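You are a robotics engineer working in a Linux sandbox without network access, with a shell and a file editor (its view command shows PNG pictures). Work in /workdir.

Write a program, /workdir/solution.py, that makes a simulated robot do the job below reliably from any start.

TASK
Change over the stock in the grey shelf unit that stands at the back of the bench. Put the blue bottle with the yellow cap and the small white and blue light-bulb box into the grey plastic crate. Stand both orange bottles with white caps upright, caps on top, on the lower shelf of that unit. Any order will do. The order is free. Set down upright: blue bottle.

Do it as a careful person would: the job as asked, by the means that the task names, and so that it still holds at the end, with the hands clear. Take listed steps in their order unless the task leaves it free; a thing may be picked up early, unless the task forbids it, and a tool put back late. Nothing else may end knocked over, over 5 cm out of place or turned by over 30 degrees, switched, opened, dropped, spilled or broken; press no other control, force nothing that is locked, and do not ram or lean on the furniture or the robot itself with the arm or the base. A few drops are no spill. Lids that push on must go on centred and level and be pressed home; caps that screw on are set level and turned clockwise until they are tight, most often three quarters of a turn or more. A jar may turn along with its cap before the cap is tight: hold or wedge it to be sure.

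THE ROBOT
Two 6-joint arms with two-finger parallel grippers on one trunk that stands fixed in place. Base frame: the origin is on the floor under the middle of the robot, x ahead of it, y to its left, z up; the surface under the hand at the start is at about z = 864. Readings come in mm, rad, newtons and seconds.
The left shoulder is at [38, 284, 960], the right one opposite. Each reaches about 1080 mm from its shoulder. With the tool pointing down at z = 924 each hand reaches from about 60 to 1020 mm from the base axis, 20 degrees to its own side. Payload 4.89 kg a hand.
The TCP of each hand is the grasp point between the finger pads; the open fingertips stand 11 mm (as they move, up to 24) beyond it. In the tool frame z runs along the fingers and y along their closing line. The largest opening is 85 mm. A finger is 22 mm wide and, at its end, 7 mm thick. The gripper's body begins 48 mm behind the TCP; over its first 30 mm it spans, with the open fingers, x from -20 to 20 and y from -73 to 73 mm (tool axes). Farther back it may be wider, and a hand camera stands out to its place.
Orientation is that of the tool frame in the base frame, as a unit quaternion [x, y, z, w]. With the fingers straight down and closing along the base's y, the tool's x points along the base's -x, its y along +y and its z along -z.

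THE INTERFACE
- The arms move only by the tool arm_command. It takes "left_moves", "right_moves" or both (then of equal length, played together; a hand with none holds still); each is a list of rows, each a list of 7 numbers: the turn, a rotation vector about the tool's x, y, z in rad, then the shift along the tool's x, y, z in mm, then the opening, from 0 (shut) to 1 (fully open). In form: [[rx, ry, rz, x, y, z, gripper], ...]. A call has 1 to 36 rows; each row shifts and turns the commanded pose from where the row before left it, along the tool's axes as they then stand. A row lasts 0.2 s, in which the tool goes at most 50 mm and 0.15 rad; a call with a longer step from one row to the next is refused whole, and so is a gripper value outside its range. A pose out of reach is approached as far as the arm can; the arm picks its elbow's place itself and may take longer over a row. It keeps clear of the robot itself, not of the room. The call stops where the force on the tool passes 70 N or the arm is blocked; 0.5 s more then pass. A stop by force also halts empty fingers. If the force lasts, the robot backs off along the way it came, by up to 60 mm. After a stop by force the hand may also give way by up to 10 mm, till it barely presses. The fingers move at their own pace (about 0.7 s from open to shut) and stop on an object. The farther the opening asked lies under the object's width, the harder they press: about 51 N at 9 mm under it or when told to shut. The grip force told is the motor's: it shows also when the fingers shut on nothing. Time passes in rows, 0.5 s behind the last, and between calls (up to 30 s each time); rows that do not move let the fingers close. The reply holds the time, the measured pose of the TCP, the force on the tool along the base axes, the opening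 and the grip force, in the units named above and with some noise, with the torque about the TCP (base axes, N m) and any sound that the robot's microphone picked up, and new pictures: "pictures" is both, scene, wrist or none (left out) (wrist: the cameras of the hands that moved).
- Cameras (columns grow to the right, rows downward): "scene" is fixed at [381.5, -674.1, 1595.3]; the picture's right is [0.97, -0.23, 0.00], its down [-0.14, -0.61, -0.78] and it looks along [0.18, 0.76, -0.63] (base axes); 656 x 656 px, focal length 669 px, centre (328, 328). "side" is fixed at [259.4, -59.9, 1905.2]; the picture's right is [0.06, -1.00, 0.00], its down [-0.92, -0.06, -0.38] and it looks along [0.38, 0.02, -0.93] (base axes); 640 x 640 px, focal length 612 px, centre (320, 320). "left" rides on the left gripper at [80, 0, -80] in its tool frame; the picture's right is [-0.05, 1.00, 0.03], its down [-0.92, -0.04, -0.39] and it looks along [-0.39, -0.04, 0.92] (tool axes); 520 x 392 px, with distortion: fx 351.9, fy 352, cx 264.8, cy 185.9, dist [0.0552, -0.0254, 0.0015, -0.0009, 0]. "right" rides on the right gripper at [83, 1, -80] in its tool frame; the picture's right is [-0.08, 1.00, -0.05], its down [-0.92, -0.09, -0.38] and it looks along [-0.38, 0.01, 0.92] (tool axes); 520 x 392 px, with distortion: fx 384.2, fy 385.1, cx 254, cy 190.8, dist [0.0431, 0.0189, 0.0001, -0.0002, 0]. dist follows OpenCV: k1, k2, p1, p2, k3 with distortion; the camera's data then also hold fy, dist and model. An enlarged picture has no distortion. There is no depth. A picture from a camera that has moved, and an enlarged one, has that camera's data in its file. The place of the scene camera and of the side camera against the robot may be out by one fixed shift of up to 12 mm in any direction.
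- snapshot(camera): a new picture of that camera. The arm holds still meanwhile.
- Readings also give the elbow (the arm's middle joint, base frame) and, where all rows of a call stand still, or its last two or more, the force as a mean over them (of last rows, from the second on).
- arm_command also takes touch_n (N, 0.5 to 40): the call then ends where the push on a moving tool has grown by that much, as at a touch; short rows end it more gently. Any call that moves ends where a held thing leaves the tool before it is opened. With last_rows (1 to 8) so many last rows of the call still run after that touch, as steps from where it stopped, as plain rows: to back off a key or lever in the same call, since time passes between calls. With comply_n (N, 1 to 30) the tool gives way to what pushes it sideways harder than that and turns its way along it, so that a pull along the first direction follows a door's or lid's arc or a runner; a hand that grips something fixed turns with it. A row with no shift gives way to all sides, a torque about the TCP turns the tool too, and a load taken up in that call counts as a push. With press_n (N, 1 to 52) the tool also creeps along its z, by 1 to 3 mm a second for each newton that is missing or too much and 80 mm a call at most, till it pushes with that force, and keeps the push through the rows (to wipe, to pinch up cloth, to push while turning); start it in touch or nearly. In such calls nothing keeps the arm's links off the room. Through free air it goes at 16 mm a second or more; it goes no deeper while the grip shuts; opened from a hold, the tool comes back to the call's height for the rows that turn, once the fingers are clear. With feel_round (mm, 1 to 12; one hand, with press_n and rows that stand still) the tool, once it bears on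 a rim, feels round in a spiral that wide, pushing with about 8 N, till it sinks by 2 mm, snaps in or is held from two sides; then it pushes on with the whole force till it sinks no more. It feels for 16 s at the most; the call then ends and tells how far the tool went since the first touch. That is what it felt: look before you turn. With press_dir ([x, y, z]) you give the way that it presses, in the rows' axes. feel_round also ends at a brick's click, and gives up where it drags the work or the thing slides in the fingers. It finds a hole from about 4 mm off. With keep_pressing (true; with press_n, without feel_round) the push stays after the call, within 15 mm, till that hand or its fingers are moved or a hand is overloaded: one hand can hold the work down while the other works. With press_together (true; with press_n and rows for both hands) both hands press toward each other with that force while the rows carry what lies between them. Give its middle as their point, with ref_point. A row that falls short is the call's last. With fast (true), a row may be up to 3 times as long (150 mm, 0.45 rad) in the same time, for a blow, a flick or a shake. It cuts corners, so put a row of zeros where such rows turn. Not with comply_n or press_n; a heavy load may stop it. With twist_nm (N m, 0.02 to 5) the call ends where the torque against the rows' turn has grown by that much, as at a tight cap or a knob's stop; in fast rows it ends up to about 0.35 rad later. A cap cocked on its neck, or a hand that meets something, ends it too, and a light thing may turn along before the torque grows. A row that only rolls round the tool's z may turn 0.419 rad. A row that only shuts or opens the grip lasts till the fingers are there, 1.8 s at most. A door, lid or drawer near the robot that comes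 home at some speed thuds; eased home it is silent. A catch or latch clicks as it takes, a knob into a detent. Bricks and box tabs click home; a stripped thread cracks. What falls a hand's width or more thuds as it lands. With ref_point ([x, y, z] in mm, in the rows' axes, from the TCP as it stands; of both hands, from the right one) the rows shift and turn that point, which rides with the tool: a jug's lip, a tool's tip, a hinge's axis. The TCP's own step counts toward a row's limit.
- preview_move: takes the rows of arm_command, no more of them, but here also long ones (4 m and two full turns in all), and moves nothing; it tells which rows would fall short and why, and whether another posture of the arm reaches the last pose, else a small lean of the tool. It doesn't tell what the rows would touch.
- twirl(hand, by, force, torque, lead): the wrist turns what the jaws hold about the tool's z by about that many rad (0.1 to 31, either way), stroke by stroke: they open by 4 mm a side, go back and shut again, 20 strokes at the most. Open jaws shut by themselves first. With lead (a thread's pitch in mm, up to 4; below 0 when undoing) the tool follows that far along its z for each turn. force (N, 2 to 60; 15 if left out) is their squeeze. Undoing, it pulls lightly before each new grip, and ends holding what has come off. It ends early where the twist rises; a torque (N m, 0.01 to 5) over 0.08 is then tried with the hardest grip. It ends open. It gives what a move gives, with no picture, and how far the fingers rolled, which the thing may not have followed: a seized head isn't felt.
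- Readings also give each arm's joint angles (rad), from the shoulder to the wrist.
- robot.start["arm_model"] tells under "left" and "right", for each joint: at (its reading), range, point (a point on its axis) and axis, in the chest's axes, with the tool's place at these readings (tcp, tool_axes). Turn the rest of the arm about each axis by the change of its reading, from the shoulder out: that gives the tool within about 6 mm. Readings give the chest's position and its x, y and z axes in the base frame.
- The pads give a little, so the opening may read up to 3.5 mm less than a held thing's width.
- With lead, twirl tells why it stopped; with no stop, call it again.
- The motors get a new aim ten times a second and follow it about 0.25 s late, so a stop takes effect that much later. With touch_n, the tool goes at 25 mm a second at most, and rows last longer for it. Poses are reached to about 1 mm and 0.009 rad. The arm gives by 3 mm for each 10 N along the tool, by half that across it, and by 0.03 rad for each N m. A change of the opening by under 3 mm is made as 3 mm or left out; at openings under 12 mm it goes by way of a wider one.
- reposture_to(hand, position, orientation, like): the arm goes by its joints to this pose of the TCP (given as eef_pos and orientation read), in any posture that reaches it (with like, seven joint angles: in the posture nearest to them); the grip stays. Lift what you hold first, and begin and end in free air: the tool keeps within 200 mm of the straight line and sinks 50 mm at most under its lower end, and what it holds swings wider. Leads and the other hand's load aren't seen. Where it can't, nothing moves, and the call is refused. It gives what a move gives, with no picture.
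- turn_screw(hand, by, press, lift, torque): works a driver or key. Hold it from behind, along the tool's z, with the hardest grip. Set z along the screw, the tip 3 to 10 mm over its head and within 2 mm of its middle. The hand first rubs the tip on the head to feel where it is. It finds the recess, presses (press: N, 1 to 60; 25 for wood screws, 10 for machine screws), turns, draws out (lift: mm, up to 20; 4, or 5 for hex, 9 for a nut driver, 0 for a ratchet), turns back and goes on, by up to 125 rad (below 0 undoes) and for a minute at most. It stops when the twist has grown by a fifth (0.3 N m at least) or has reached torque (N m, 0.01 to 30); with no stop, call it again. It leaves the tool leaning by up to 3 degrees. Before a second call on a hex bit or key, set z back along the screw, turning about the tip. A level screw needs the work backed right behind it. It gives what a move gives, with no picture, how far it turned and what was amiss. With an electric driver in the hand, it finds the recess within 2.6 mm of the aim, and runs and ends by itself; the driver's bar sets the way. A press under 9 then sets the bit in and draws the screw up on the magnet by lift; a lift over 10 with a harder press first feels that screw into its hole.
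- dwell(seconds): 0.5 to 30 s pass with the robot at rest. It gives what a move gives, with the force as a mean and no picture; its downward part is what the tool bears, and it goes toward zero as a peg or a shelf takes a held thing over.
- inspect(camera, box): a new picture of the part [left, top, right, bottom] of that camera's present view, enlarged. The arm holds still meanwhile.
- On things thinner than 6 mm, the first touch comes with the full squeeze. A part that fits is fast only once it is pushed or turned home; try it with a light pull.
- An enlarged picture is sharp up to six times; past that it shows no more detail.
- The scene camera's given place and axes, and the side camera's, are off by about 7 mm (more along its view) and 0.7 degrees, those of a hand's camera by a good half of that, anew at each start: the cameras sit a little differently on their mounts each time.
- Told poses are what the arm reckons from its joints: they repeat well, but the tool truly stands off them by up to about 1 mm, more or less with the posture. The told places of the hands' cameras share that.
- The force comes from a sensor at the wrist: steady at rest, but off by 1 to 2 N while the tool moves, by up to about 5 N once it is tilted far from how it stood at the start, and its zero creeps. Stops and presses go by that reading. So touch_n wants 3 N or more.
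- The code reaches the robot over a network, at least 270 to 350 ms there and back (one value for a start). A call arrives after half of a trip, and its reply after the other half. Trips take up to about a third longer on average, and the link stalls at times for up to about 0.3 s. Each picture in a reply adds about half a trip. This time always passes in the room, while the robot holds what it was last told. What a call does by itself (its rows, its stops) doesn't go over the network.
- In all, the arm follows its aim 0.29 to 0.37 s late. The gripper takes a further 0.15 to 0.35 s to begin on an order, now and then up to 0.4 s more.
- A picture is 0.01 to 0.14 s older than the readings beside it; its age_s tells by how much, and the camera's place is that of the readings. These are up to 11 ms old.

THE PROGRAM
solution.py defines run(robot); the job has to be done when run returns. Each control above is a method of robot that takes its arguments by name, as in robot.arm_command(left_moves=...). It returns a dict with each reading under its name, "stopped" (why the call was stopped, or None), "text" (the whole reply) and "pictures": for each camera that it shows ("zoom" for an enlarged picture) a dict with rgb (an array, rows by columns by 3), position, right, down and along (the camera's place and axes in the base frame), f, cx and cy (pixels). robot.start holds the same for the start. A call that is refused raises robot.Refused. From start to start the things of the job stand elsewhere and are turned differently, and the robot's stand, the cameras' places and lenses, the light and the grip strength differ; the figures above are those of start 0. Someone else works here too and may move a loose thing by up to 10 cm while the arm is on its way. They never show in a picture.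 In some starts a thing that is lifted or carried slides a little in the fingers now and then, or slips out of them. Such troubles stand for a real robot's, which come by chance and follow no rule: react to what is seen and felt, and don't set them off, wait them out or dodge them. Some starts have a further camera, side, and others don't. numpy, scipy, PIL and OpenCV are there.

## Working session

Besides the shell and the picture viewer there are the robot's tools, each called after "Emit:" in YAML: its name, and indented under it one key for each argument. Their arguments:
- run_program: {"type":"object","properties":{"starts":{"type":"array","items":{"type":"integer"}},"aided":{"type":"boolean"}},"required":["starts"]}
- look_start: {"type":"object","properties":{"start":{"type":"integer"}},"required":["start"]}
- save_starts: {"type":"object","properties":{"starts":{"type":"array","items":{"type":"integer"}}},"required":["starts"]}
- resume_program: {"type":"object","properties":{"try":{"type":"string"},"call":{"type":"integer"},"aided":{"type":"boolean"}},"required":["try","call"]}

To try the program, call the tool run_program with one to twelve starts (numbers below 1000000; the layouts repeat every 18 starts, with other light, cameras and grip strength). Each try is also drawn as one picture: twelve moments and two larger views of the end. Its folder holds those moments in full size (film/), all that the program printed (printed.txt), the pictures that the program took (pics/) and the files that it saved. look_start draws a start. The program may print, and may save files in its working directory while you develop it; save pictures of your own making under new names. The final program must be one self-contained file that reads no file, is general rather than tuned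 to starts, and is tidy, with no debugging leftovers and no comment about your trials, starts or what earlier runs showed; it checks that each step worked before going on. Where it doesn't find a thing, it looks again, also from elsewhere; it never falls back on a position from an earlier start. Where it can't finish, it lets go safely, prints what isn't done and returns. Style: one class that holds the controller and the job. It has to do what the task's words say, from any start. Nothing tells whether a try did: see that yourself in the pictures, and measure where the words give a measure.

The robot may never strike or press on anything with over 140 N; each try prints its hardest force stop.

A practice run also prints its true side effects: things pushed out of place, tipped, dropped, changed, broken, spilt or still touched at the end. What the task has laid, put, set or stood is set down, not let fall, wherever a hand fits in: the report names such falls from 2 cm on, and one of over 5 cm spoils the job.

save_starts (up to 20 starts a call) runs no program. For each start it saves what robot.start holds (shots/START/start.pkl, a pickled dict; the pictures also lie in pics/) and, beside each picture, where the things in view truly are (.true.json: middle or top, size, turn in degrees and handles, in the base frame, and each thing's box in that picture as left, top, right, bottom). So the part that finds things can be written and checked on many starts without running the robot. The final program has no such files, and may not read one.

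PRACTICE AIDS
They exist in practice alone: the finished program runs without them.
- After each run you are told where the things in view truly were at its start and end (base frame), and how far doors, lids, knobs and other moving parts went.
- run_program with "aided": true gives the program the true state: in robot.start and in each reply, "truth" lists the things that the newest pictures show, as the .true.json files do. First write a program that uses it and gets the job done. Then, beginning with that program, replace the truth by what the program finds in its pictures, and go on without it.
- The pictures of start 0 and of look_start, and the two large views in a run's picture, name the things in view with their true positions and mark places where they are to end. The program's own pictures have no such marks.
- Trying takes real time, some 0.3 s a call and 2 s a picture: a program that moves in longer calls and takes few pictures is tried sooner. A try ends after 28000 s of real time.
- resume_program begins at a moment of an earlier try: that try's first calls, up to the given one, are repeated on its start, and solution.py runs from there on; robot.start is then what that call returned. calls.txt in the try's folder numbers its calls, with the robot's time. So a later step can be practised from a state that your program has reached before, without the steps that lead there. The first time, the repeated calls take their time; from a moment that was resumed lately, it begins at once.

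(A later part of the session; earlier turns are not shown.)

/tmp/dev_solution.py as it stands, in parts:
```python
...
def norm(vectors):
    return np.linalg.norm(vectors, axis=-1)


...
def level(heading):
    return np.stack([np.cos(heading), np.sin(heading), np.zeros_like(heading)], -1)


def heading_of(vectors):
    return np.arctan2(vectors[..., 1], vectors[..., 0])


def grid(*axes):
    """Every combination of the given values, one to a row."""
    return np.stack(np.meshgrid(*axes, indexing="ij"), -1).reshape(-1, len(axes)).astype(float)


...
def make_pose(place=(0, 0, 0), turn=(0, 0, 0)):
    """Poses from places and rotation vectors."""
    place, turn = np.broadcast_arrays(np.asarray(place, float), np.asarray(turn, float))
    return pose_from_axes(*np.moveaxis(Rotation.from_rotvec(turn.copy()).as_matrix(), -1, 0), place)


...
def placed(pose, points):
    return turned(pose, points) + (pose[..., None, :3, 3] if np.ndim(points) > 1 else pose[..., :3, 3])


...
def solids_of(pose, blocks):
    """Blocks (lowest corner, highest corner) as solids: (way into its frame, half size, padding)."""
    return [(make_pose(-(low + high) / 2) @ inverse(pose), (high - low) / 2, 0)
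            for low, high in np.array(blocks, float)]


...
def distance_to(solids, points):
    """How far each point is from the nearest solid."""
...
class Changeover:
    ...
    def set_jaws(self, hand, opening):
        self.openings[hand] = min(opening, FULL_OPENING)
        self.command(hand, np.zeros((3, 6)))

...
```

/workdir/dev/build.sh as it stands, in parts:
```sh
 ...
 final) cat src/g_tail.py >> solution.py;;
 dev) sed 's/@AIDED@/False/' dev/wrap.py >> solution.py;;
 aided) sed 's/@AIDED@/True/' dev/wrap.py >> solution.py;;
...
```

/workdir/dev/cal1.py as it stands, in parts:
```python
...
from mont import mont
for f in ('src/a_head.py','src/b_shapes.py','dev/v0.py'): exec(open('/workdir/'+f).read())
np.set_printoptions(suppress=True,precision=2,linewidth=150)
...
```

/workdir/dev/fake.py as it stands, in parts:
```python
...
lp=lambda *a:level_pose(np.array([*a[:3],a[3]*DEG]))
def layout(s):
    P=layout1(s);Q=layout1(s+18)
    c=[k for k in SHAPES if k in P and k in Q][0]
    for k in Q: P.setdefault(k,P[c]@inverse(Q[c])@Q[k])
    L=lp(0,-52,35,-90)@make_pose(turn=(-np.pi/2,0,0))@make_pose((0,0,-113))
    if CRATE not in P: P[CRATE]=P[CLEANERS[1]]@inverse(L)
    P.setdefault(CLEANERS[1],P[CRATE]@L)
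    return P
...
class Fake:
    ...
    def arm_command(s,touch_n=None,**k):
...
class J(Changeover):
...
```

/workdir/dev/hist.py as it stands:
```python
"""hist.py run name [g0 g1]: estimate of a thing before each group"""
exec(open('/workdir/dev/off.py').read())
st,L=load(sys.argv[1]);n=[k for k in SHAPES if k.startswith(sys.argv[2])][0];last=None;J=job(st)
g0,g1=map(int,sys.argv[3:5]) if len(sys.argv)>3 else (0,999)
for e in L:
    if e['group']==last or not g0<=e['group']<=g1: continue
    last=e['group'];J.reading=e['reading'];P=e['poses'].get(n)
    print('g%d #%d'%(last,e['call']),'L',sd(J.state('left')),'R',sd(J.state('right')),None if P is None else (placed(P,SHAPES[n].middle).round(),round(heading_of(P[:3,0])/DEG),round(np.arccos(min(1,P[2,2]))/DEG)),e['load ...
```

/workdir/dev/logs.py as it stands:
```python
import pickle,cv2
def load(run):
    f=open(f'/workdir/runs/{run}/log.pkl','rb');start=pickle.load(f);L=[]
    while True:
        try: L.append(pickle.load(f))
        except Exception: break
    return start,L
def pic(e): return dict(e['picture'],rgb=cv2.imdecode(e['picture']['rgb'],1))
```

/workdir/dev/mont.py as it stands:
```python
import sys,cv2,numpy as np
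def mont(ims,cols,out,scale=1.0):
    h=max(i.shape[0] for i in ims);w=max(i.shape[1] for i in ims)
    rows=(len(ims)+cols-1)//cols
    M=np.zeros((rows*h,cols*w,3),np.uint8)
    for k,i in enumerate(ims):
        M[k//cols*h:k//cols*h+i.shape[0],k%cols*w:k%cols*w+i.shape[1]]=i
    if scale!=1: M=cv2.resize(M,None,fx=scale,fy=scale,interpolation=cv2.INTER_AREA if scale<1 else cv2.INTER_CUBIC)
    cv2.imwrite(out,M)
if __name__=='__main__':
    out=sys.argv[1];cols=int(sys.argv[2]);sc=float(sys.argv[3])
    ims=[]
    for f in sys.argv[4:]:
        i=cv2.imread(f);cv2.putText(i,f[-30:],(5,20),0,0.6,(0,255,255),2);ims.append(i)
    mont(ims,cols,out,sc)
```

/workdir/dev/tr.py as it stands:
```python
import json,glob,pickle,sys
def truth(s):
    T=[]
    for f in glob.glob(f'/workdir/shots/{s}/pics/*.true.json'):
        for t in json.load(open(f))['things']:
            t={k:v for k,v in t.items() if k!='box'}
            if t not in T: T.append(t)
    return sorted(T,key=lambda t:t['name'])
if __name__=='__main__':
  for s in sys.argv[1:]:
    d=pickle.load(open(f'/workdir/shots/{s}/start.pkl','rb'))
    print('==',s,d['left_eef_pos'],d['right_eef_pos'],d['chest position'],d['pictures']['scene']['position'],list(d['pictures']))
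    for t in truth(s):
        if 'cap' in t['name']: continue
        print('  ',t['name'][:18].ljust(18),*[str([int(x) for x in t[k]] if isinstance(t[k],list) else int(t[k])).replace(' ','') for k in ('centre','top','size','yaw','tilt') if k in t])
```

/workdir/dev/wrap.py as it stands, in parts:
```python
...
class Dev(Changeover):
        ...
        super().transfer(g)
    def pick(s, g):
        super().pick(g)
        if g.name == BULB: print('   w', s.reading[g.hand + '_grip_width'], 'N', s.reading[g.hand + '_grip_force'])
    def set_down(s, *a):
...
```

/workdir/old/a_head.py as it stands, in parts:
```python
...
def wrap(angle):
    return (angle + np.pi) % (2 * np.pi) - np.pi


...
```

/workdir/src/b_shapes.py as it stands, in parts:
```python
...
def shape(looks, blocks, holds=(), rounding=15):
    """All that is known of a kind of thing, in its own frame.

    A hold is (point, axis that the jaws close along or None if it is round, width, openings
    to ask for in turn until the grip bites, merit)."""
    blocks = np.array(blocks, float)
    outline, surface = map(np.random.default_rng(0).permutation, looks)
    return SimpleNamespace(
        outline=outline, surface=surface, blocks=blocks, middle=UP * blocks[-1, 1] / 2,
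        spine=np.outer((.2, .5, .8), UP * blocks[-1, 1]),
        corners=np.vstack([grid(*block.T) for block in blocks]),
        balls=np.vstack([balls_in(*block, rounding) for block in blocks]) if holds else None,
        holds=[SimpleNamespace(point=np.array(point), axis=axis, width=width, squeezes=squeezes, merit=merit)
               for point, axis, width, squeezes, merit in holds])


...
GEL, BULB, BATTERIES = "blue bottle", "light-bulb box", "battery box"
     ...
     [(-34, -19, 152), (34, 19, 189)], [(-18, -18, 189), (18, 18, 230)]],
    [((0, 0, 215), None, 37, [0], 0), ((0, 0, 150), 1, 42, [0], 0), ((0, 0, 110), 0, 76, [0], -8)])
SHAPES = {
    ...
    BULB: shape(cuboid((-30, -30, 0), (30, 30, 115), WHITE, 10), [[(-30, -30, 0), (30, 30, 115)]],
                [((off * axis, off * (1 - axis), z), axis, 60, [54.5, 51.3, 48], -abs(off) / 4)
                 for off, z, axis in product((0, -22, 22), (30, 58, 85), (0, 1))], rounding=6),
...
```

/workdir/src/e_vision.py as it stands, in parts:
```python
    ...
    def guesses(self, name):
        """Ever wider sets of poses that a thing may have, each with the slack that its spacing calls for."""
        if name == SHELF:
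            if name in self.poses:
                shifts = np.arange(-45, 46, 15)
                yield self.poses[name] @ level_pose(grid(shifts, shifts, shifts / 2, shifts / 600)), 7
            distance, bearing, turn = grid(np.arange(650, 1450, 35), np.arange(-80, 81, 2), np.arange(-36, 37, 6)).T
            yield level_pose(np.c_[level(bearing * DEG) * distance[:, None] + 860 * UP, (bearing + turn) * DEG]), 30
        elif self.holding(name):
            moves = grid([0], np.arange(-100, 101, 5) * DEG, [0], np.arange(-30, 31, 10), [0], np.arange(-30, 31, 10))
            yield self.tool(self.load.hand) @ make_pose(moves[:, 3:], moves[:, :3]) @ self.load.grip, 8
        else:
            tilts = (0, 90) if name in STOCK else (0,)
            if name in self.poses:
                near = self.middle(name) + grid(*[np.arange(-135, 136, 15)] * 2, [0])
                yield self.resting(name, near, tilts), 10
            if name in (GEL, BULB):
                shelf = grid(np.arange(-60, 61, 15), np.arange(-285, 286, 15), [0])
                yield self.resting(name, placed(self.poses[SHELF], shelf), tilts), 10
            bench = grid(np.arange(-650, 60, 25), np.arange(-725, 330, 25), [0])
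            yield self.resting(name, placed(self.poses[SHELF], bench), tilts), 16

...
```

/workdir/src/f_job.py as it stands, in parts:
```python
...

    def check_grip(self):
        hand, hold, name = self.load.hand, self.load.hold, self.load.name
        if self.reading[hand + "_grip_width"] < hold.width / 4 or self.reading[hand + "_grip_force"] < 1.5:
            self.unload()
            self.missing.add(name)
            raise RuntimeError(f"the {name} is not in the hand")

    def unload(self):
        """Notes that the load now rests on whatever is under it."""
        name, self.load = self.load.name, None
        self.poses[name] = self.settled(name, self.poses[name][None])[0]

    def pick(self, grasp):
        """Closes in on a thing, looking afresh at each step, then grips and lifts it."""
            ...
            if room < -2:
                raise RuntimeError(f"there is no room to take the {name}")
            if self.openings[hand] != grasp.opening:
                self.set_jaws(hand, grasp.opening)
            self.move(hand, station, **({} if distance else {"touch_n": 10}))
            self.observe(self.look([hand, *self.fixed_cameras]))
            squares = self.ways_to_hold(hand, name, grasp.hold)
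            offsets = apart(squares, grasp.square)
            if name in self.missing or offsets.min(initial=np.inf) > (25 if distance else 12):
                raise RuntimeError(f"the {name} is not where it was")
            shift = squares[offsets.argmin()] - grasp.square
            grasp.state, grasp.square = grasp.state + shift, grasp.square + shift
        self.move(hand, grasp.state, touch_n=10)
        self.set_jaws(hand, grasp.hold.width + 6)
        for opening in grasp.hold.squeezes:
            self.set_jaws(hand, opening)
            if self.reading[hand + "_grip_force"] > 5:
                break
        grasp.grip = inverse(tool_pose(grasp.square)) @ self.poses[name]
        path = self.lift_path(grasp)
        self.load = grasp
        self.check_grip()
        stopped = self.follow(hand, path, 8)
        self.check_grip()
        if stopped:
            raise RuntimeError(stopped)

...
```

Emit:
resume_program:
  try: "011_start304"
  call: 206

```text
start 304: the program ran to its end; ended at 402 s after 3 calls; force stops 0; side effects: bath cleaner/cap is still touched; picture: runs/012_start304/film.png
truly, at the start (base frame, mm): bathroom cleaner bottle middle [465.0, 316.0, 889.0], turned 60.0 degrees; lower display shelf top [851.0, 225.0, 924.0], turned -87.0 degrees; boxed bulb middle [896.0, 90.0, 982.0], turned -101.0 degrees; tote top [439.0, 271.0, 866.0], turned 150.0 degrees; toilet gel bottle middle [855.0, 226.0, 1018.0], turned 145.0 degrees; bathroom cleaner bottle middle [533.0, -411.0, 967.0], turned -137.0 degrees; bathroom cleaner cap middle [377.0, 367.0, 889.0], turned 60.0 degrees; grey tote middle [439.0, 271.0, 909.0], turned 150.0 degrees; bathroom cleaner cap middle [533.0, -411.0, 1069.0], turned -137.0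 degrees; toilet gel cap middle [855.0, 226.0, 1119.0], turned 145.0 degrees
truly, at the end (base frame, mm): bathroom cleaner bottle middle [812.0, 443.0, 1037.0], turned -86.0 degrees; lower display shelf top [851.0, 225.0, 924.0], turned -87.0 degrees; boxed bulb middle [522.0, 265.0, 924.0]; tote top [439.0, 271.0, 866.0], turned 150.0 degrees; toilet gel bottle middle [341.0, 248.0, 960.0], turned 160.0 degrees; bathroom cleaner bottle middle [533.0, -411.0, 967.0], turned -137.0 degrees; bathroom cleaner cap middle [533.0, -411.0, 1069.0], turned -137.0 degrees; battery box middle [405.0, -428.0, 874.0], turned -87.0 degrees; clear key middle [712.0, -288.0, 956.0], slid to -0.0 (shut 0.0, open 2.0); print key middle [709.0, -233.0, 956.0], slid to -0.0 (shut 0.0, open 2.0); price labeller middle [763.0, -320.0, 962.0], turned -87.0 degrees; labeller roll lid middle [797.0, -259.0, 960.0], turned to -0.0 degrees (shut 0.0, open 105.0); kitchen scale middle [617.0, -649.0, 863.0], turned -87.0 degrees; measuring jug middle [867.0, -645.0, 927.0], turned -87.0 degrees
truly, parts that move: print key slides from 0 (shut) to 2 (open) mm: -0 at the start, -0 to -0 on the way, -0 at the end; labeller roll lid turns from 0 (shut) to 105 (open) degrees: -0 at the start, -0 to -0 on the way, -0 at the end; clear key slides from 0 (shut) to 2 (open) mm: -0 at the start, -0 to -0 on the way, -0 at the end; left bench drawer slides from 0 (shut) to 330 (open) mm: 0 at the start, 0 to 0 on the way, 0 at the end
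t: 397.5
left_eef_pos: [529.8, -407.5, 1068.3]
left_orientation: [0.27, 0.652, -0.27, 0.655]
left_ft_force: [1.4, 1.1, 1.4]
left_mean force: [1.17, 1.09, 1.13]
left_moment: [0.09, 0.17, -0.07]
left_grip_width: 36.3
left_grip_force: 38.2
left_joint angles: [0.958, 1.063, 0.0, 1.04, 3.677, 1.745, -0.003]
left_elbow: [267.9, 112.1, 1166.0]
right_eef_pos: [530.4, -590.5, 1231.0]
right_orientation: [-0.653, 0.695, 0.206, 0.219]
right_ft_force: [0.3, 1.4, 1.4]
right_mean force: [0.32, 1.28, 1.27]
right_moment: [-0.29, 0.05, 0.02]
right_grip_width: 60.5
right_grip_force: 0.1
right_joint angles: [-0.833, 0.162, 0.0, 1.168, 0.876, 1.147, -2.44]
right_elbow: [111.1, -466.1, 1379.0]
left joints allow a
398.9 36.3 37.9 [1.4, 1.6, 1.2]
400.3 36.3 38.0 [1.2, 1.1, 1.4]
401.6 36.3 37.9 [1.6, 1.5, 1.4]
```

Emit:
resume_program:
  try: "011_start304"
  call: 207

```text
start 304: the program ran to its end; ended at 403 s after 3 calls; force stops 0; side effects: bath cleaner/cap is still touched; picture: runs/013_start304/film.png
truly, at the start (base frame, mm): bathroom cleaner bottle middle [465.0, 316.0, 889.0], turned 60.0 degrees; lower display shelf top [851.0, 225.0, 924.0], turned -87.0 degrees; boxed bulb middle [896.0, 90.0, 982.0], turned -101.0 degrees; tote top [439.0, 271.0, 866.0], turned 150.0 degrees; toilet gel bottle middle [855.0, 226.0, 1018.0], turned 145.0 degrees; bathroom cleaner bottle middle [533.0, -411.0, 967.0], turned -137.0 degrees; bathroom cleaner cap middle [377.0, 367.0, 889.0], turned 60.0 degrees; grey tote middle [439.0, 271.0, 909.0], turned 150.0 degrees; bathroom cleaner cap middle [533.0, -411.0, 1069.0], turned -137.0 degrees; toilet gel cap middle [855.0, 226.0, 1119.0], turned 145.0 degrees
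truly, at the end (base frame, mm): bathroom cleaner bottle middle [812.0, 443.0, 1037.0], turned -86.0 degrees; lower display shelf top [851.0, 225.0, 924.0], turned -87.0 degrees; boxed bulb middle [522.0, 265.0, 924.0]; tote top [439.0, 271.0, 866.0], turned 150.0 degrees; toilet gel bottle middle [341.0, 248.0, 960.0], turned 160.0 degrees; bathroom cleaner bottle middle [536.0, -406.0, 980.0], turned -137.0 degrees; bathroom cleaner cap middle [537.0, -406.0, 1081.0], turned -137.0 degrees; battery box middle [405.0, -428.0, 874.0], turned -87.0 degrees; clear key middle [712.0, -288.0, 956.0], slid to -0.0 (shut 0.0, open 2.0); print key middle [709.0, -233.0, 956.0], slid to -0.0 (shut 0.0, open 2.0); price labeller middle [763.0, -320.0, 962.0], turned -87.0 degrees; labeller roll lid middle [797.0, -259.0, 960.0], turned to -0.0 degrees (shut 0.0, open 105.0); kitchen scale middle [617.0, -649.0, 863.0], turned -87.0 degrees; measuring jug middle [867.0, -645.0, 927.0], turned -87.0 degrees
truly, parts that move: clear key slides from 0 (shut) to 2 (open) mm: -0 at the start, -0 to -0 on the way, -0 at the end; print key slides from 0 (shut) to 2 (open) mm: -0 at the start, -0 to -0 on the way, -0 at the end; labeller roll lid turns from 0 (shut) to 105 (open) degrees: -0 at the start, -0 to -0 on the way, -0 at the end
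t: 399.1
left_eef_pos: [533.4, -402.7, 1080.5]
left_orientation: [0.27, 0.656, -0.269, 0.652]
left_ft_force: [1.0, 1.0, -5.0]
left_moment: [0.05, 0.11, -0.15]
left_grip_width: 36.3
left_grip_force: 37.8
left_joint angles: [0.949, 1.035, 0.0, 1.058, 3.658, 1.738, 0.002]
left_elbow: [267.0, 118.9, 1177.1]
right_eef_pos: [530.4, -590.4, 1230.9]
right_orientation: [-0.653, 0.695, 0.206, 0.219]
right_ft_force: [0.4, 1.5, 1.4]
right_moment: [-0.31, 0.07, 0.03]
right_grip_width: 60.5
right_grip_force: 0.1
right_joint angles: [-0.833, 0.162, 0.0, 1.168, 0.876, 1.147, -2.44]
right_elbow: [110.9, -466.0, 1379.0]
left joints allow a turn about the tool's z of: [2.967, -2.967]
chest position: [-0.0, -0.
400.4 36.3 37.9 [1.0, 1.2, -5.0]
401.9 36.3 38.0 [1.0, 1.1, -4.9]
403.2 36.3 37.9 [1.1, 1.1, -5.2]
```

```bash
cd /workdir; cat > solution.py <<'EOF'
def run(robot):
    s = robot.start
    print({k: v for k, v in s.items() if "grip" in k or k == "stopped"}, s["text"][700:])
    out = []
    for i in range(150):
        r = robot.arm_command(left_moves=[[0, 0, 0, (-1) ** (i + 1) * 3, 0, 0, 0]])
        out.append((r["left_grip_width"], r["left_grip_force"], r["right_grip_width"]))
    import numpy as np
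    out = np.array(out); print(out.min(0), out.max(0))
EOF
cat > /tmp/g.py <<'EOF'
import sys,glob,os
sys.path.insert(0,'/workdir/dev')
from logs import load
for p in sorted(glob.glob('/workdir/runs/*/log.pkl')):
    run=p.split('/')[-2]
    try: st,L=load(run)
    except Exception: continue
    last=None;o=[]
    for e in L:
        if e['group']==last: continue
        last=e['group'];r=e['reading']
        for h in ('left','right'):
            held=e['load'] and e['load']['hand']==h
            if (not held and r[h+'_grip_force']>1.5) or (held and r[h+'_grip_force']<3): o.append((last,h[0],bool(held),r[h+'_grip_width'],r[h+'_grip_force']))
    if o: print(run,o[:5])
EOF
python3 /tmp/g.py; sed -n 15,40p runs/006_start8/printed.txt | cut -c1-160
```

```text
006_start8 [(38, 'r', False, 0.0, 28.5), (66, 'r', False, 60.8, 2.3), (67, 'r', False, 60.8, 2.3), (68, 'r', False, 60.8, 2.3), (69, 'r', False, 60.8, 2.3)]
009_start102 [(25, 'l', True, 47.6, 1.9), (26, 'l', True, 47.6, 1.8), (27, 'l', True, 47.6, 1.6)]
010_start202 [(41, 'r', False, 0.0, 28.5)]
010_start213 [(40, 'l', False, 0.0, 45.6), (41, 'l', False, 0.0, 45.4), (42, 'l', False, 0.0, 45.8), (43, 'l', False, 0.0, 46.2), (44, 'l', False, 0.0, 45.8)]
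011_start300 [(27, 'l', True, 48.1, 2.2), (28, 'l', True, 48.1, 2.5), (29, 'l', True, 48.1, 1.7)]
011_start302 [(40, 'r', False, 0.0, 46.3)]
011_start304 [(43, 'l', False, 36.3, 37.1), (44, 'l', False, 36.3, 38.0), (45, 'l', False, 36.3, 38.0), (46, 'l', False, 36.1, 37.6), (47, 'l', False, 36.1, 37.8)]
   set down #137 (11) [ 552   22 1048   30   16] dz -0.2 dF [-0.1  0.   0.3] w 29.2
set_down: the blue bottle met no support
   set down #159 (11) [ 727 -275 1036   30   17] dz -11.8 dF [ 0.6  0.1 -0.1] w 29.2
set_down: the blue bottle met no support
   set down #170 (11) [ 727 -275 1036   30   17] dz 0.1 dF [-0.4  0.4  0.1] w 29.2
set_down: the blue bottle met no support
#179 g33 t293 blue bo right [  0   0 184] [ 730 -272 1039    0   90] m-7 skew [0 0 0 0]
   lifted #193 w 29.2 N 36.1
   #197 STOP stopped in row 5 (right hand): the held thing left the tool; the commanded pose is now the measured one
carry: stopped in row 5 (right hand): the held thing left the tool; the commanded pose is now the measured one
carry: the blue bottle is not in the hand
   g38 missing set()
   g38 #201 moved blue bo [  0.2 -39.2 -87.1] tilt 0.8 yaw -23
#201 g38 t331 blue bo right [  0   0 184] [ 731 -256 1039    0   90] m-7 skew [0 0 0 0]
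   lifted #216 w 29.2 N 35.6
   set down #238 (11) [ 616   -7 1052   15   89] dz -11.9 dF [-0.3  0.4  1.5] w 29.2
set_down: the blue bottle met no support
   set down #248 (3) [ 617   -7 1051   15   90] dz -11.6 dF [-0.1  0.2  2.3] w 29.2
#257 g48 t413 first o right [  0   0 215] [ 508 -263 1066  -15    8] m-9 skew [0 0 0 0]
   lifted #273 w 35.5 N 36.3
   set down #295 (11) [ 985 -169 1136    0    8] dz -11.2 dF [ 1.  -0.1  2.1] w 35.5
set_down: the first orange bottle met no support
   set down #307 (5) [ 986 -170 1136    0    8] dz -11.5 dF [0.7 0.5 1.9] w 35.5
#317 g58 t504 light-b right [-22   0  85] [ 951 -356 1008  -29   30] m-27 skew [4 7 0 0]
   lifted #332 w 54.4 N 3.8
   g62 #335 moved light-b* [ 2.  -1.9 -1.3] tilt 0.0 yaw 0
```

Emit:
resume_program:
  try: "011_start304"
  call: 207

```text
start 304: the program ran to its end; ended at 575 s after 150 calls; force stops 0; side effects: bath cleaner/cap is still touched; picture: runs/014_start304/film.png
truly, at the start (base frame, mm): bathroom cleaner bottle middle [465.0, 316.0, 889.0], turned 60.0 degrees; lower display shelf top [851.0, 225.0, 924.0], turned -87.0 degrees; boxed bulb middle [896.0, 90.0, 982.0], turned -101.0 degrees; tote top [439.0, 271.0, 866.0], turned 150.0 degrees; toilet gel bottle middle [855.0, 226.0, 1018.0], turned 145.0 degrees; bathroom cleaner bottle middle [533.0, -411.0, 967.0], turned -137.0 degrees; bathroom cleaner cap middle [377.0, 367.0, 889.0], turned 60.0 degrees; grey tote middle [439.0, 271.0, 909.0], turned 150.0 degrees; bathroom cleaner cap middle [533.0, -411.0, 1069.0], turned -137.0 degrees; toilet gel cap middle [855.0, 226.0, 1119.0], turned 145.0 degrees
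truly, at the end (base frame, mm): bathroom cleaner bottle middle [812.0, 443.0, 1037.0], turned -86.0 degrees; lower display shelf top [851.0, 225.0, 924.0], turned -87.0 degrees; boxed bulb middle [522.0, 265.0, 924.0]; tote top [439.0, 271.0, 866.0], turned 150.0 degrees; toilet gel bottle middle [341.0, 248.0, 960.0], turned 160.0 degrees; bathroom cleaner bottle middle [536.0, -406.0, 979.0], turned -137.0 degrees; bathroom cleaner cap middle [537.0, -407.0, 1080.0], turned -137.0 degrees; battery box middle [405.0, -428.0, 874.0], turned -87.0 degrees; clear key middle [712.0, -288.0, 956.0], slid to -0.0 (shut 0.0, open 2.0); print key middle [709.0, -233.0, 956.0], slid to -0.0 (shut 0.0, open 2.0); price labeller middle [763.0, -320.0, 962.0], turned -87.0 degrees; labeller roll lid middle [797.0, -259.0, 960.0], turned to -0.0 degrees (shut 0.0, open 105.0); kitchen scale middle [617.0, -649.0, 863.0], turned -87.0 degrees; measuring jug middle [867.0, -645.0, 927.0], turned -87.0 degrees
truly, parts that move: clear key slides from 0 (shut) to 2 (open) mm: -0 at the start, -0 to -0 on the way, -0 at the end; print key slides from 0 (shut) to 2 (open) mm: -0 at the start, -0 to -0 on the way, -0 at the end; labeller roll lid turns from 0 (shut) to 105 (open) degrees: -0 at the start, -0 to -0 on the way, -0 at the end
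{'stopped': None, 'left_grip_width': 36.3, 'left_grip_force': 37.8, 'right_grip_width': 60.5, 'right_grip_force': 0.1} 1, 960.1]
chest axes: [[1.0, 0.0, -0.0001], [0.0, 1.0, 0.0001], [0.0001, -0.0001, 1.0]]
[36.3 37.1 60.5] [36.3 38.9 60.5]
```

```bash
cd /workdir; python3 dev/hist.py 011_start300 light 19 31; sed -n 104,116p runs/011_start300/calls.txt | tr '\n' ';'; cat > solution.py <<'EOF'
def run(robot):
    for w in (66, 62, 58.5, 55, 51.5, 48, 44.5, 41):
        r = robot.arm_command(left_moves=[[0, 0, 0, 0, 0, 0, w / 85]] * 3, pictures="wrist")
        q = robot.dwell(seconds=2)
        print(w, r["left_grip_width"], r["left_grip_force"], q["left_grip_width"], q["left_grip_force"], q["left_ft_force"])
EOF
```

```text
g19 #74 L [ 129  812 1400   -1   55] R [ 436 -557 1232   88   55] (array([764., 866., 992.]), -91, 0) None w67 85 
g20 #80 L [ 658  868 1103   -2   38] R [ 436 -557 1232   87   55] (array([764., 866., 992.]), -91, 0) None w85 85 
g21 #84 L [ 722  867 1055   -1   38] R [ 435 -558 1232   87   55] (array([764., 866., 992.]), -91, 0) None w85 85 
g22 #88 L [ 760  867 1023   -1   38] R [ 436 -558 1232   88   55] (array([764., 866., 992.]), -91, 0) None w85 85 
g23 #93 L [ 129  814 1400   -1   55] R [ 436 -557 1231   88   55] (array([765., 867., 992.]), -87, 0) None w85 85 
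g24 #98 L [ 658  866 1102   -1   38] R [ 435 -558 1232   87   55] (array([764., 866., 992.]), -91, 0) None w85 85 
g25 #102 L [ 721  867 1054   -1   38] R [ 435 -558 1232   87   55] (array([764., 866., 992.]), -91, 0) None w85 85 
g26 #106 L [ 760  867 1022   -1   38] R [ 436 -558 1232   87   55] (array([764., 866., 992.]), -91, 0) None w85 85 
g27 #115 L [ 760  866 1035   -1   38] R [ 436 -558 1232   88   55] (array([ 764.,  866., 1004.]), -91, 0) light w48 85 
g28 #120 L [ 555  836 1103   -2   46] R [ 436 -557 1232   88   55] (array([ 556.,  835., 1069.]), -91, 8) light w48 85 
g29 #125 L [501 788 982   0  38] R [ 436 -558 1232   88   55] (array([507., 787., 948.]), -90, 1) light w48 85 
g30 #135 L [ 406  788 1038    0   38] R [ 436 -557 1232   88   55] (array([507., 788., 935.]), -90, 1) None w85 85 
g31 #139 L [ 129  813 1399   -2   55] R [ 436 -557 1232   87   55] (array([507., 788., 935.]), -90, 1) None w85 85 
104 222.0 s inspect;105 225.6 s arm_command;106 226.0 s inspect;107 226.6 s inspect;108 227.3 s inspect;109 229.1 s arm_command;110 231.1 s arm_command;111 233.2 s arm_command;112 235.8 s arm_command;113 237.6 s arm_command;114 238.9 s arm_command;115 239.3 s inspect;116 240.0 s inspect;
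```

Emit:
resume_program:
  try: "011_start300"
  call: 109

```text
start 300: the program ran to its end; ended at 270 s after 16 calls; force stops 0; side effects: bulb box is still touched; picture: runs/015_start300/film.png
truly, at the start (base frame, mm): bathroom cleaner bottle middle [451.0, 716.0, 899.0], turned -73.0 degrees; lower display shelf top [643.0, 992.0, 934.0], turned -43.0 degrees; boxed bulb middle [765.0, 866.0, 992.0], turned 180.0 degrees; tote top [436.0, 766.0, 876.0], turned 17.0 degrees; toilet gel bottle middle [704.0, 1017.0, 1028.0], turned -57.0 degrees; bathroom cleaner bottle middle [603.0, 402.0, 977.0], turned -40.0 degrees; bathroom cleaner cap middle [603.0, 402.0, 1079.0], turned -40.0 degrees; grey tote middle [436.0, 766.0, 919.0], turned 17.0 degrees; bathroom cleaner cap middle [548.0, 746.0, 899.0], turned -73.0 degrees
truly, at the end (base frame, mm): bathroom cleaner bottle middle [514.0, 1086.0, 1047.0], turned -60.0 degrees; lower display shelf top [643.0, 992.0, 934.0], turned -43.0 degrees; boxed bulb middle [767.0, 865.0, 991.0]; tote top [436.0, 766.0, 876.0], turned 17.0 degrees; toilet gel bottle middle [704.0, 1017.0, 1028.0], turned -57.0 degrees; bathroom cleaner bottle middle [603.0, 402.0, 977.0], turned -40.0 degrees; toilet gel cap middle [704.0, 1017.0, 1129.0], turned -57.0 degrees; labeller roll lid middle [941.0, 608.0, 970.0], turned to -0.0 degrees (shut 0.0, open 105.0); print key middle [860.0, 565.0, 966.0], slid to -0.0 (shut 0.0, open 2.0); bathroom cleaner cap middle [514.0, 1086.0, 1149.0], turned -56.0 degrees; grey tote middle [436.0, 766.0, 919.0], turned 17.0 degrees; clear key middle [900.0, 527.0, 966.0], slid to -0.0 (shut 0.0, open 2.0); price labeller middle [959.0, 539.0, 972.0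], turned -43.0 degrees
truly, parts that move: print key slides from 0 (shut) to 2 (open) mm: -0 at the start, -0 to -0 on the way, -0 at the end; left bench drawer slides from 0 (shut) to 330 (open) mm: 0 at the start, 0 to 0 on the way, 0 at the end; labeller roll lid turns from 0 (shut) to 105 (open) degrees: -0 at the start, -0 to -0 on the way, -0 at the end; clear key slides from 0 (shut) to 2 (open) mm: -0 at the start, -0 to -0 on the way, -0 at the end; order carton front flap turns from -90 (shut) to 60 (open) degrees: 6 at the start, 6 to 6 on the way, 6 at the end
66 65.9 0.0 65.9 0.1 [-0.3, 1.1, 1.3]
62 61.9 0.2 61.9 0.4 [-0.4, 1.0, 1.4]
58.5 58.4 2.0 58.4 1.8 [-0.2, 1.3, 1.8]
55 55.2 5.5 55.2 5.2 [-0.5, 1.1, 1.8]
51.5 51.7 6.9 51.7 7.3 [-0.5, 1.2, 1.9]
48 49.1 10.0 49.1 10.8 [-0.2, 0.9, 1.9]
44.5 46.0 12.7 46.4 12.7 [0.0, 1.0, 3.8]
41 43.7 18.6 43.7 18.4 [-1.2, 1.1, 4.1]
```

```bash
cd /workdir; cat > solution.py <<'EOF'
def run(robot):
    s = robot.start
    print(s["left_grip_width"], s["left_grip_force"])
    robot.snapshot(camera="left")
    for w in (51.3, 48, 44.5, 41, 37.5):
        r = robot.arm_command(left_moves=[[0, 0, 0, 0, 0, 0, w / 85]] * 3, pictures="wrist")
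        print(w, r["left_grip_width"], r["left_grip_force"], r["left_ft_force"])
EOF
```

```text
(no output)
```

Emit:
resume_program:
  try: "011_start300"
  call: 111

```text
start 300: the program ran to its end; ended at 246 s after 6 calls; force stops 0; side effects: bulb box is still touched; picture: runs/016_start300/film.png
truly, at the start (base frame, mm): bathroom cleaner bottle middle [451.0, 716.0, 899.0], turned -73.0 degrees; lower display shelf top [643.0, 992.0, 934.0], turned -43.0 degrees; boxed bulb middle [765.0, 866.0, 992.0], turned 180.0 degrees; tote top [436.0, 766.0, 876.0], turned 17.0 degrees; toilet gel bottle middle [704.0, 1017.0, 1028.0], turned -57.0 degrees; bathroom cleaner bottle middle [603.0, 402.0, 977.0], turned -40.0 degrees; bathroom cleaner cap middle [603.0, 402.0, 1079.0], turned -40.0 degrees; grey tote middle [436.0, 766.0, 919.0], turned 17.0 degrees; bathroom cleaner cap middle [548.0, 746.0, 899.0], turned -73.0 degrees
truly, at the end (base frame, mm): bathroom cleaner bottle middle [514.0, 1086.0, 1047.0], turned -60.0 degrees; lower display shelf top [643.0, 992.0, 934.0], turned -43.0 degrees; boxed bulb middle [767.0, 865.0, 991.0]; tote top [436.0, 766.0, 876.0], turned 17.0 degrees; toilet gel bottle middle [704.0, 1017.0, 1028.0], turned -57.0 degrees; bathroom cleaner bottle middle [603.0, 402.0, 977.0], turned -40.0 degrees; toilet gel cap middle [704.0, 1017.0, 1129.0], turned -57.0 degrees; labeller roll lid middle [941.0, 608.0, 970.0], turned to -0.0 degrees (shut 0.0, open 105.0); print key middle [860.0, 565.0, 966.0], slid to -0.0 (shut 0.0, open 2.0); bathroom cleaner cap middle [514.0, 1086.0, 1149.0], turned -56.0 degrees; grey tote middle [436.0, 766.0, 919.0], turned 17.0 degrees; clear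 key middle [900.0, 527.0, 966.0], slid to -0.0 (shut 0.0, open 2.0); price labeller middle [959.0, 539.0, 972.0], turned -43.0 degrees
truly, parts that move: labeller roll lid turns from 0 (shut) to 105 (open) degrees: -0 at the start, -0 to -0 on the way, -0 at the end; print key slides from 0 (shut) to 2 (open) mm: -0 at the start, -0 to -0 on the way, -0 at the end; clear key slides from 0 (shut) to 2 (open) mm: -0 at the start, -0 to -0 on the way, -0 at the end
56.1 5.2
51.3 51.7 0.4 [-0.2, 0.8, 1.2]
48 48.1 2.2 [-0.4, 0.6, 1.6]
44.5 45.6 9.1 [-0.7, 0.7, 1.8]
41 43.3 14.3 [-0.4, 1.3, 3.4]
37.5 39.9 18.8 [-0.7, 1.8, 3.7]
```

```bash
cd /workdir; ls runs/016_start300/pics runs/015_start300/pics | grep png | tr '\n' ' '; python3 - <<'EOF'
import cv2,glob,sys
sys.path.insert(0,'/workdir/dev')
from mont import mont
a=sorted(glob.glob('/workdir/runs/015_start300/pics/*left.png'));b=sorted(glob.glob('/workdir/runs/016_start300/pics/*left.png'))
ims=[cv2.resize(cv2.imread(p),(390,294)) for p in [a[-8],a[-5],a[-3],a[-1],b[-6],b[-4],b[-2],b[-1]]]
mont([(255*(i/255)**.7).astype('uint8') for i in ims],4,'/workdir/pics/see.png')
EOF
```

```text
134_left.png 137_left.png 139_left.png 141_left.png 144_left.png 146_left.png 148_left.png 151_left.png 137_left.png 138_left.png 139_left.png 140_left.png 142_left.png 143_left.png 
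```

View /workdir/pics/see.png

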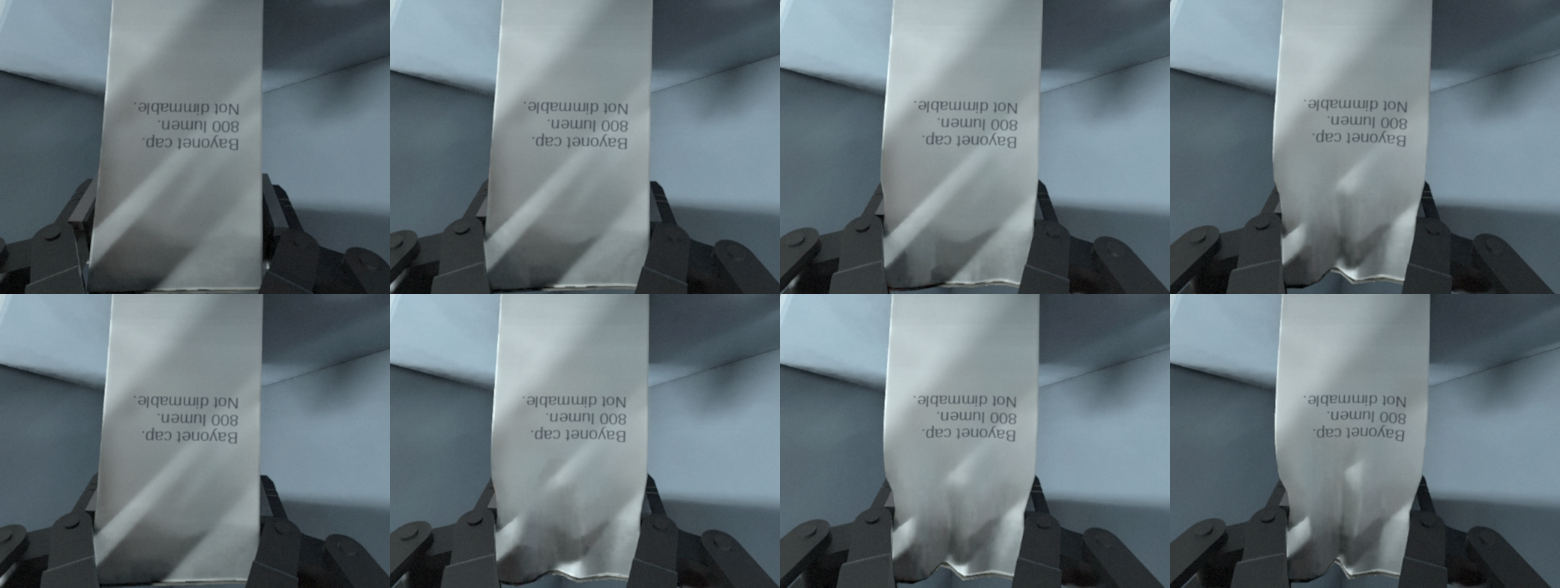

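```bash
cd /workdir; python3 - <<'EOF'
p='src/f_job.py'; s=open(p).read()
a=s.index("    def check_grip(self):"); b=s.index("    def unload(self):")
s=s[:a]+'''    def check_grip(self):
        """Makes sure that the load is in the hand. Slack jaws are tightened before it is given up for lost."""
        hand, name = self.load.hand, self.load.name
        for _ in range(4):
            width, force = self.reading[hand + "_grip_width"], self.reading[hand + "_grip_force"]
            if width > self.load.hold.width / 4 and force > 2:
                return
            self.set_jaws(hand, max(self.openings[hand] - 3.3, 0))
        self.unload()
        self.missing.add(name)
        raise RuntimeError(f"the {name} is not in the hand")

'''+s[b:]
s=s.replace('''        self.set_jaws(hand, grasp.hold.width + 6)
        for opening in grasp.hold.squeezes:
            self.set_jaws(hand, opening)
            if self.reading[hand + "_grip_force"] > 5:
                break
''','''        for opening in (grasp.hold.width + 6, grasp.hold.squeeze):
            self.set_jaws(hand, opening)
''')
s=s.replace("> (25 if distance else 12):","> 25:")
open(p,'w').write(s)
p='src/b_shapes.py'; s=open(p).read()
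s=s.replace('''width, openings
    to ask for in turn until the grip bites, merit)."""''','''width, opening
    to ask for, merit)."""''')
s=s.replace("squeezes=squeezes","squeeze=squeeze").replace("width, squeezes, merit in","width, squeeze, merit in")
s=s.replace(", [0], 0)",", 0, 0)").replace(", [0], -8)",", 0, -8)").replace("[54.5, 51.3, 48]","54.5")
open(p,'w').write(s)
p='src/e_vision.py'; s=open(p).read()
s=s.replace('''            moves = grid([0], np.arange(-100, 101, 5) * DEG, [0], np.arange(-30, 31, 10), [0], np.arange(-30, 31, 10))
''','''            slides = np.arange(-60, 61, 12)
            moves = grid([0], np.arange(-100, 101, 5) * DEG, [0], slides, [0], slides)
''')
open(p,'w').write(s)
p='dev/wrap.py'; s=open(p).read()
s=s.replace('''    def pick(s, g):''','''    def check_grip(s):
        h = s.load.hand; r = s.reading; n = s.robot.n
        try: super().check_grip()
        finally:
            if s.robot.n != n: print(f'   slack #{n}+{s.robot.n - n}', r[h + '_grip_width'], r[h + '_grip_force'], '>', s.reading[h + '_grip_width'], s.reading[h + '_grip_force'])
    def pick(s, g):''')
s=s.replace("if g.name == BULB: print","if g.name == BULB and not 4 < s.reading[g.hand + '_grip_force'] < 8: print")
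open(p,'w').write(s)
EOF
dev/build.sh dev; grep -n "squeeze\|, 0, 0)" src/b_shapes.py; cat dev/fake.py; cat dev/all.sh
```

```text
1406 solution.py
112:        holds=[SimpleNamespace(point=np.array(point), axis=axis, width=width, squeeze=squeeze, merit=merit)
113:               for point, axis, width, squeeze, merit in holds])
135:    [((0, 0, 215), None, 37, 0, 0), ((0, 0, 150), 1, 42, 0, 0), ((0, 0, 110), 0, 76, 0, -8)])
155:        [((0, 0, 184), None, 30, 0, 0), ((0, 0, 102), 1, 45, 0, 0), ((0, 0, 95), 0, 79, 0, -8)]),
import sys,pickle,time;sys.path.insert(0,'/workdir/dev')
from tr import truth
exec(compile(''.join(open(f'/workdir/src/{f}.py').read() for f in ('a_head','b_shapes','c_robot','d_class','f_job')),'all','exec'))
np.set_printoptions(suppress=True,precision=1,linewidth=170)
lp=lambda *a:level_pose(np.array([*a[:3],a[3]*DEG]))
def layout(s):
    P=layout1(s);Q=layout1(s+18)
    c=[k for k in SHAPES if k in P and k in Q][0]
    for k in Q: P.setdefault(k,P[c]@inverse(Q[c])@Q[k])
    L=lp(0,-52,35,-90)@make_pose(turn=(-np.pi/2,0,0))@make_pose((0,0,-113))
    if CRATE not in P: P[CRATE]=P[CLEANERS[1]]@inverse(L)
    P.setdefault(CLEANERS[1],P[CRATE]@L)
    return P
def layout1(s):
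    P={}
    for t in truth(s):
        n=t['name']
        if 'yaw' not in t:
            if 'bulb' not in n: continue
            c=np.array(t['corners']);c=c[c[:,2]<c[:,2].mean()];d=c[1:]-c[0];t=dict(t,yaw=heading_of(d[norm(d).argmin()])/DEG,tilt=0,size=[60,60,115])
        if n=='lower display shelf': P[SHELF]=lp(*(np.array(t['top'])-70*UP),t['yaw']+90)
        elif 'centre' in t and 'cap' not in n and n[:4] in('bath','batt','boxe','grey','toil'):
            k={'bathroom cleaner bottle':CLEANERS[t['tilt']>45],'battery box':BATTERIES,'boxed bulb':BULB,'grey tote':CRATE,'toilet gel bottle':GEL}[n]
            P[k]=lp(*t['centre'],t['yaw'])@make_pose(turn=(-t['tilt']*DEG,0,0))@make_pose((0,0,-t['size'][2]/2))
    return P
def rand_layout(seed):
    r=np.random.default_rng(seed);U=r.uniform
    sh=inverse(lp(U(-1030,-860),U(-195,-10),-U(850,868),U(-7,7)))
    while True:
        P={SHELF:sh,CRATE:sh@lp(U(-470,-297),U(-142,162),0,U(-180,180)),GEL:sh@lp(U(-49,55),U(-28,241),70,U(-180,180)),BULB:sh@lp(U(-43,40),U(-267,22),70,U(-180,180)),
         CLEANERS[0]:sh@lp(U(-600,-320),U(-643,-64),0,U(-180,180)),BATTERIES:sh@lp(U(-580,-305),U(-610,-320),0,U(-180,180))}
        ok=norm(P[GEL][:2,3]-P[BULB][:2,3])>100
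        for n in P:
            if n==SHELF: continue
            pts=placed(P[n],SHAPES[n].outline[:,:3]);pts[:,2]=P[n][2,3]+(60 if n==CRATE else 30)
            if distance_to([s for m in P if m!=n for s in solids_of(P[m],SHAPES[m].blocks)],pts).min()<(4 if n in(GEL,BULB) else 20): ok=False
        if ok: break
    P[CLEANERS[1]]=P[CRATE]@lp(0,-52,35,-90)@make_pose(turn=(-np.pi/2,0,0))@make_pose((0,0,-113))
    return P
import os;VERB=os.environ.get('V')
class Fake:
    class Refused(Exception): pass
    def __init__(s,n):
        s.start=pickle.load(open(f'/workdir/shots/{n}/start.pkl','rb'));s.r=dict(s.start);s.t=0;s.touch=False
    def arm_command(s,touch_n=None,**k):
        (key,rows),=k.items();h=key[:-6];r=s.r=dict(s.r);r['stopped']=None;assert 1<=len(rows)<=36
        T=make_pose(r[h+'_eef_pos'],Rotation.from_quat(r[h+'_orientation']).as_rotvec());J=s.job
        for row in rows:
            assert norm(np.array(row[:3]))<=.15 and norm(np.array(row[3:6]))<=50,row
            T=T@make_pose(row[3:6],row[:3]);s.t+=.2
            if J.load and touch_n:
                c=placed(T@J.load.grip,SHAPES[J.load.name].corners)
                if distance_to(J.obstacles(h,[J.load.name]),c).min()<=0: r['stopped']='touch';s.touch=True;break
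        if not J.load: s.touch=False
        r[h+'_eef_pos']=T[:3,3];r[h+'_orientation']=Rotation.from_matrix(T[:3,:3]).as_quat();s.t+=.8
        w=rows[-1][6]*85;r[h+'_grip_width']=w or J.cur.hold.width;r[h+'_grip_force']=7;r[h+'_ft_force']=[0,0,5.*s.touch]
        return r
sd=lambda s:np.r_[s[:3],s[3:]/DEG].round().astype(int)
class J(Changeover):
    def look(s,c): return []
    def observe(s,v): pass
    def take_stock(s): pass
    def locate(s,n,v): s.poses[n]=s.P[n];s.missing.discard(n)
    def calibrate(s,v): s.poses=s.P;s.missing-=set(s.P)
    def viewpoint(s,h,t,*a):
        v=super().viewpoint(h,t,*a)
        if v is None or VERB: print('   view',h,np.array(a)/(DEG,DEG,1),v is not None and (sd(v),round(norm(v[:3]-t))))
        return v
    def transfer(s,g):
        s.cur=g;s.log=[];print(f'  {g.name[:6]:6} {g.hand[0]} z{g.hold.point[2]:.0f} {sd(g.state)[3:]} m{g.merit:.0f} {sd(g.state-g.square)[:4] if (g.state!=g.square).any() else ""} arc{len(s.lift_path(g))-6}',end=' ')
        try: super().transfer(g)
        finally: print(' '.join(s.log))
    def set_down(s,*a):
        super().set_down(*a);n=s.load.name
        s.log.append(f'-> {sd(s.state(s.load.hand))[3:]} {placed(inverse(s.poses[SHELF if n in CLEANERS else CRATE]),s.poses[n][:3,3]).round().astype(int)}')
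    def follow(s,h,path,*a,**k):
        g=s.present_room(h)(path).min(1);L=apart(path[1:],path[:-1])
        if hasattr(s,'log') and (L.sum()>1500 or s.load and L.sum()>800 or g.min()<4 and L.sum()>35 and a!=(8,)): s.log.append(f'{"L" if s.load else "e"}{L.sum():.0f}/{g.min():.0f}/{L[g[1:]<15].sum():.0f}')
        return super().follow(h,path,*a,**k)
if __name__=='__main__':
  for n in map(int,sys.argv[1:]):
    F=Fake(n if n<100 else n%12);j=F.job=J(F);j.P=layout(n) if n<100 else rand_layout(n);t=time.time();print('==',n,[k for k in SHAPES if k not in j.P] or '')
    j.run();print(f'   cpu {time.time()-t:.0f} robot {F.t:.0f}')
#!/bin/bash
# offline planning check: all.sh first last
export OMP_NUM_THREADS=1 OPENBLAS_NUM_THREADS=1; cd /workdir
python3 dev/fake.py $(seq $1 2 $2) > /tmp/a.txt 2>&1 &  python3 dev/fake.py $(seq $(($1+1)) 2 $2) > /tmp/b.txt 2>&1; wait
cat /tmp/a.txt /tmp/b.txt | grep -v "changed over" | grep -v -E " m-([0-9]|1[0-9]|2[0-2]) [^/]*$" | sed "s/arc[01] //; s/  */ /g; s/\['battery box'\]//" | tr '\n' '|' | sed 's/|==/\n/g'
```

```bash
cd /workdir; cat > /tmp/mv.py <<'EOF'
exec(open('/workdir/dev/off.py').read())
for p in sorted(glob.glob('/workdir/runs/*/log.pkl')):
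    run=p.split('/')[-2]
    try: st,L=load(run)
    except Exception: continue
    for a,b in zip(L,L[1:]):
        if BULB in a['poses'] and not a['load'] and not b['load'] and norm(a['poses'][BULB][:3,3]-b['poses'][BULB][:3,3])>10 and b['poses'][BULB][2,3]>900:
            S=inverse(b['poses'][SHELF]);A,B=S@a['poses'][BULB],S@b['poses'][BULB]
            pts=placed(b['poses'][BULB],SHAPES[BULB].outline[:,:3]);pts[:,2]=b['poses'][BULB][2,3]+100
            gap=distance_to([s for m,P in b['poses'].items() if m!=BULB for s in solids_of(P,SHAPES[m].blocks)],pts).min()
            print(run,int(run.split('start')[1])%18,A[:2,3].round(),B[:2,3].round(),'d%.0f'%norm(A[:2,3]-B[:2,3]),'yaw %.0f'%(heading_of(B[:3,0])/DEG%90),'gap %.0f'%gap)
EOF
python3 /tmp/mv.py
sed -i 's/    def locate(s,n,v): s.poses/    def locate(s,n,v,**k): s.poses/; s/def calibrate(s,v): s.poses=s.P;/def settled(s,n,p): return p\n    def calibrate(s,v): s.surveyed=True;s.poses=s.P;/' dev/fake.py
cat > dev/mc.py <<'EOF'
import os;os.environ['OMP_NUM_THREADS']=os.environ['OPENBLAS_NUM_THREADS']='1'
import sys,io,contextlib;sys.path.insert(0,'/workdir/dev')
from fake import *
def moved_layout(seed,name):
    r=np.random.default_rng(seed);P=layout(seed%18);P0=P[name]
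    for _ in range(500):
        P[name]=make_pose(r.uniform(40,100)*level(np.array(r.uniform(0,7))))@P0@lp(0,0,0,r.uniform(-15,15))
        pts=placed(P[name],SHAPES[name].outline[:,:3]);pts[:,2]=P[name][2,3]+100
        gap=distance_to([s for m in P if m!=name for s in solids_of(P[m],SHAPES[m].blocks)],pts).min();x=placed(inverse(P[SHELF]),pts)[:,0].min()
        if gap>5 and x>(-85 if name in(BULB,GEL) else -660): return P,gap
if __name__=='__main__':
  name=[k for k in SHAPES if k.startswith(sys.argv[1])][0]
  for n in map(int,sys.argv[2:]):
    F=Fake(n%18);j=F.job=J(F);j.P,gap=moved_layout(n,name);B=inverse(j.P[SHELF])@j.P[name];o=io.StringIO()
    with contextlib.redirect_stdout(o): j.run()
    o=o.getvalue();import re;m=[int(x) for x in re.findall(r' m(-\d+)',o)]
    if VERB: print(o)
    if 'Not done' in o or len(m)>4 or min(m)<-30: print(n,n%18,B[:2,3].round(),'yaw %.0f gap %.0f'%(heading_of(B[:3,0])/DEG%180,gap),m,o.strip().split('\n')[-1][:40]*('Not done' in o),flush=True)
EOF
time (python3 dev/mc.py light $(seq 0 2 70) > /tmp/a.txt 2>&1 & python3 dev/mc.py light $(seq 1 2 71) > /tmp/b.txt 2>&1; wait); cat /tmp/a.txt /tmp/b.txt
```

```text
009_start102 12 [  -9. -175.] [  33. -210.] d54 yaw 28 gap 14
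009_start103 13 [ -4. -82.] [  4. -24.] d58 yaw 77 gap 47
009_start104 14 [   1. -232.] [  23. -190.] d47 yaw 42 gap 23
009_start111 3 [40. 15.] [ 22. 106.] d93 yaw 8 gap 32
010_start198 0 [ -28. -167.] [  22. -241.] d89 yaw 70 gap 27
010_start202 4 [  -1. -111.] [-29. -62.] d57 yaw 44 gap 39
011_start301 13 [ -3. -82.] [  -4. -151.] d69 yaw 74 gap 28
011_start304 16 [  38. -137.] [  27. -125.] d17 yaw 75 gap 26
011_start304 16 [  27. -125.] [  36. -133.] d12 yaw 76 gap 16
011_start309 3 [40. 14.] [19. 57.] d48 yaw 7 gap 35
62 8 [ -31. -357.] yaw 169 gap 11 [-19, -10, -9] Not done: light-bulb box
real	4m43.354s
user	9m19.180s
sys	0m2.316s
```

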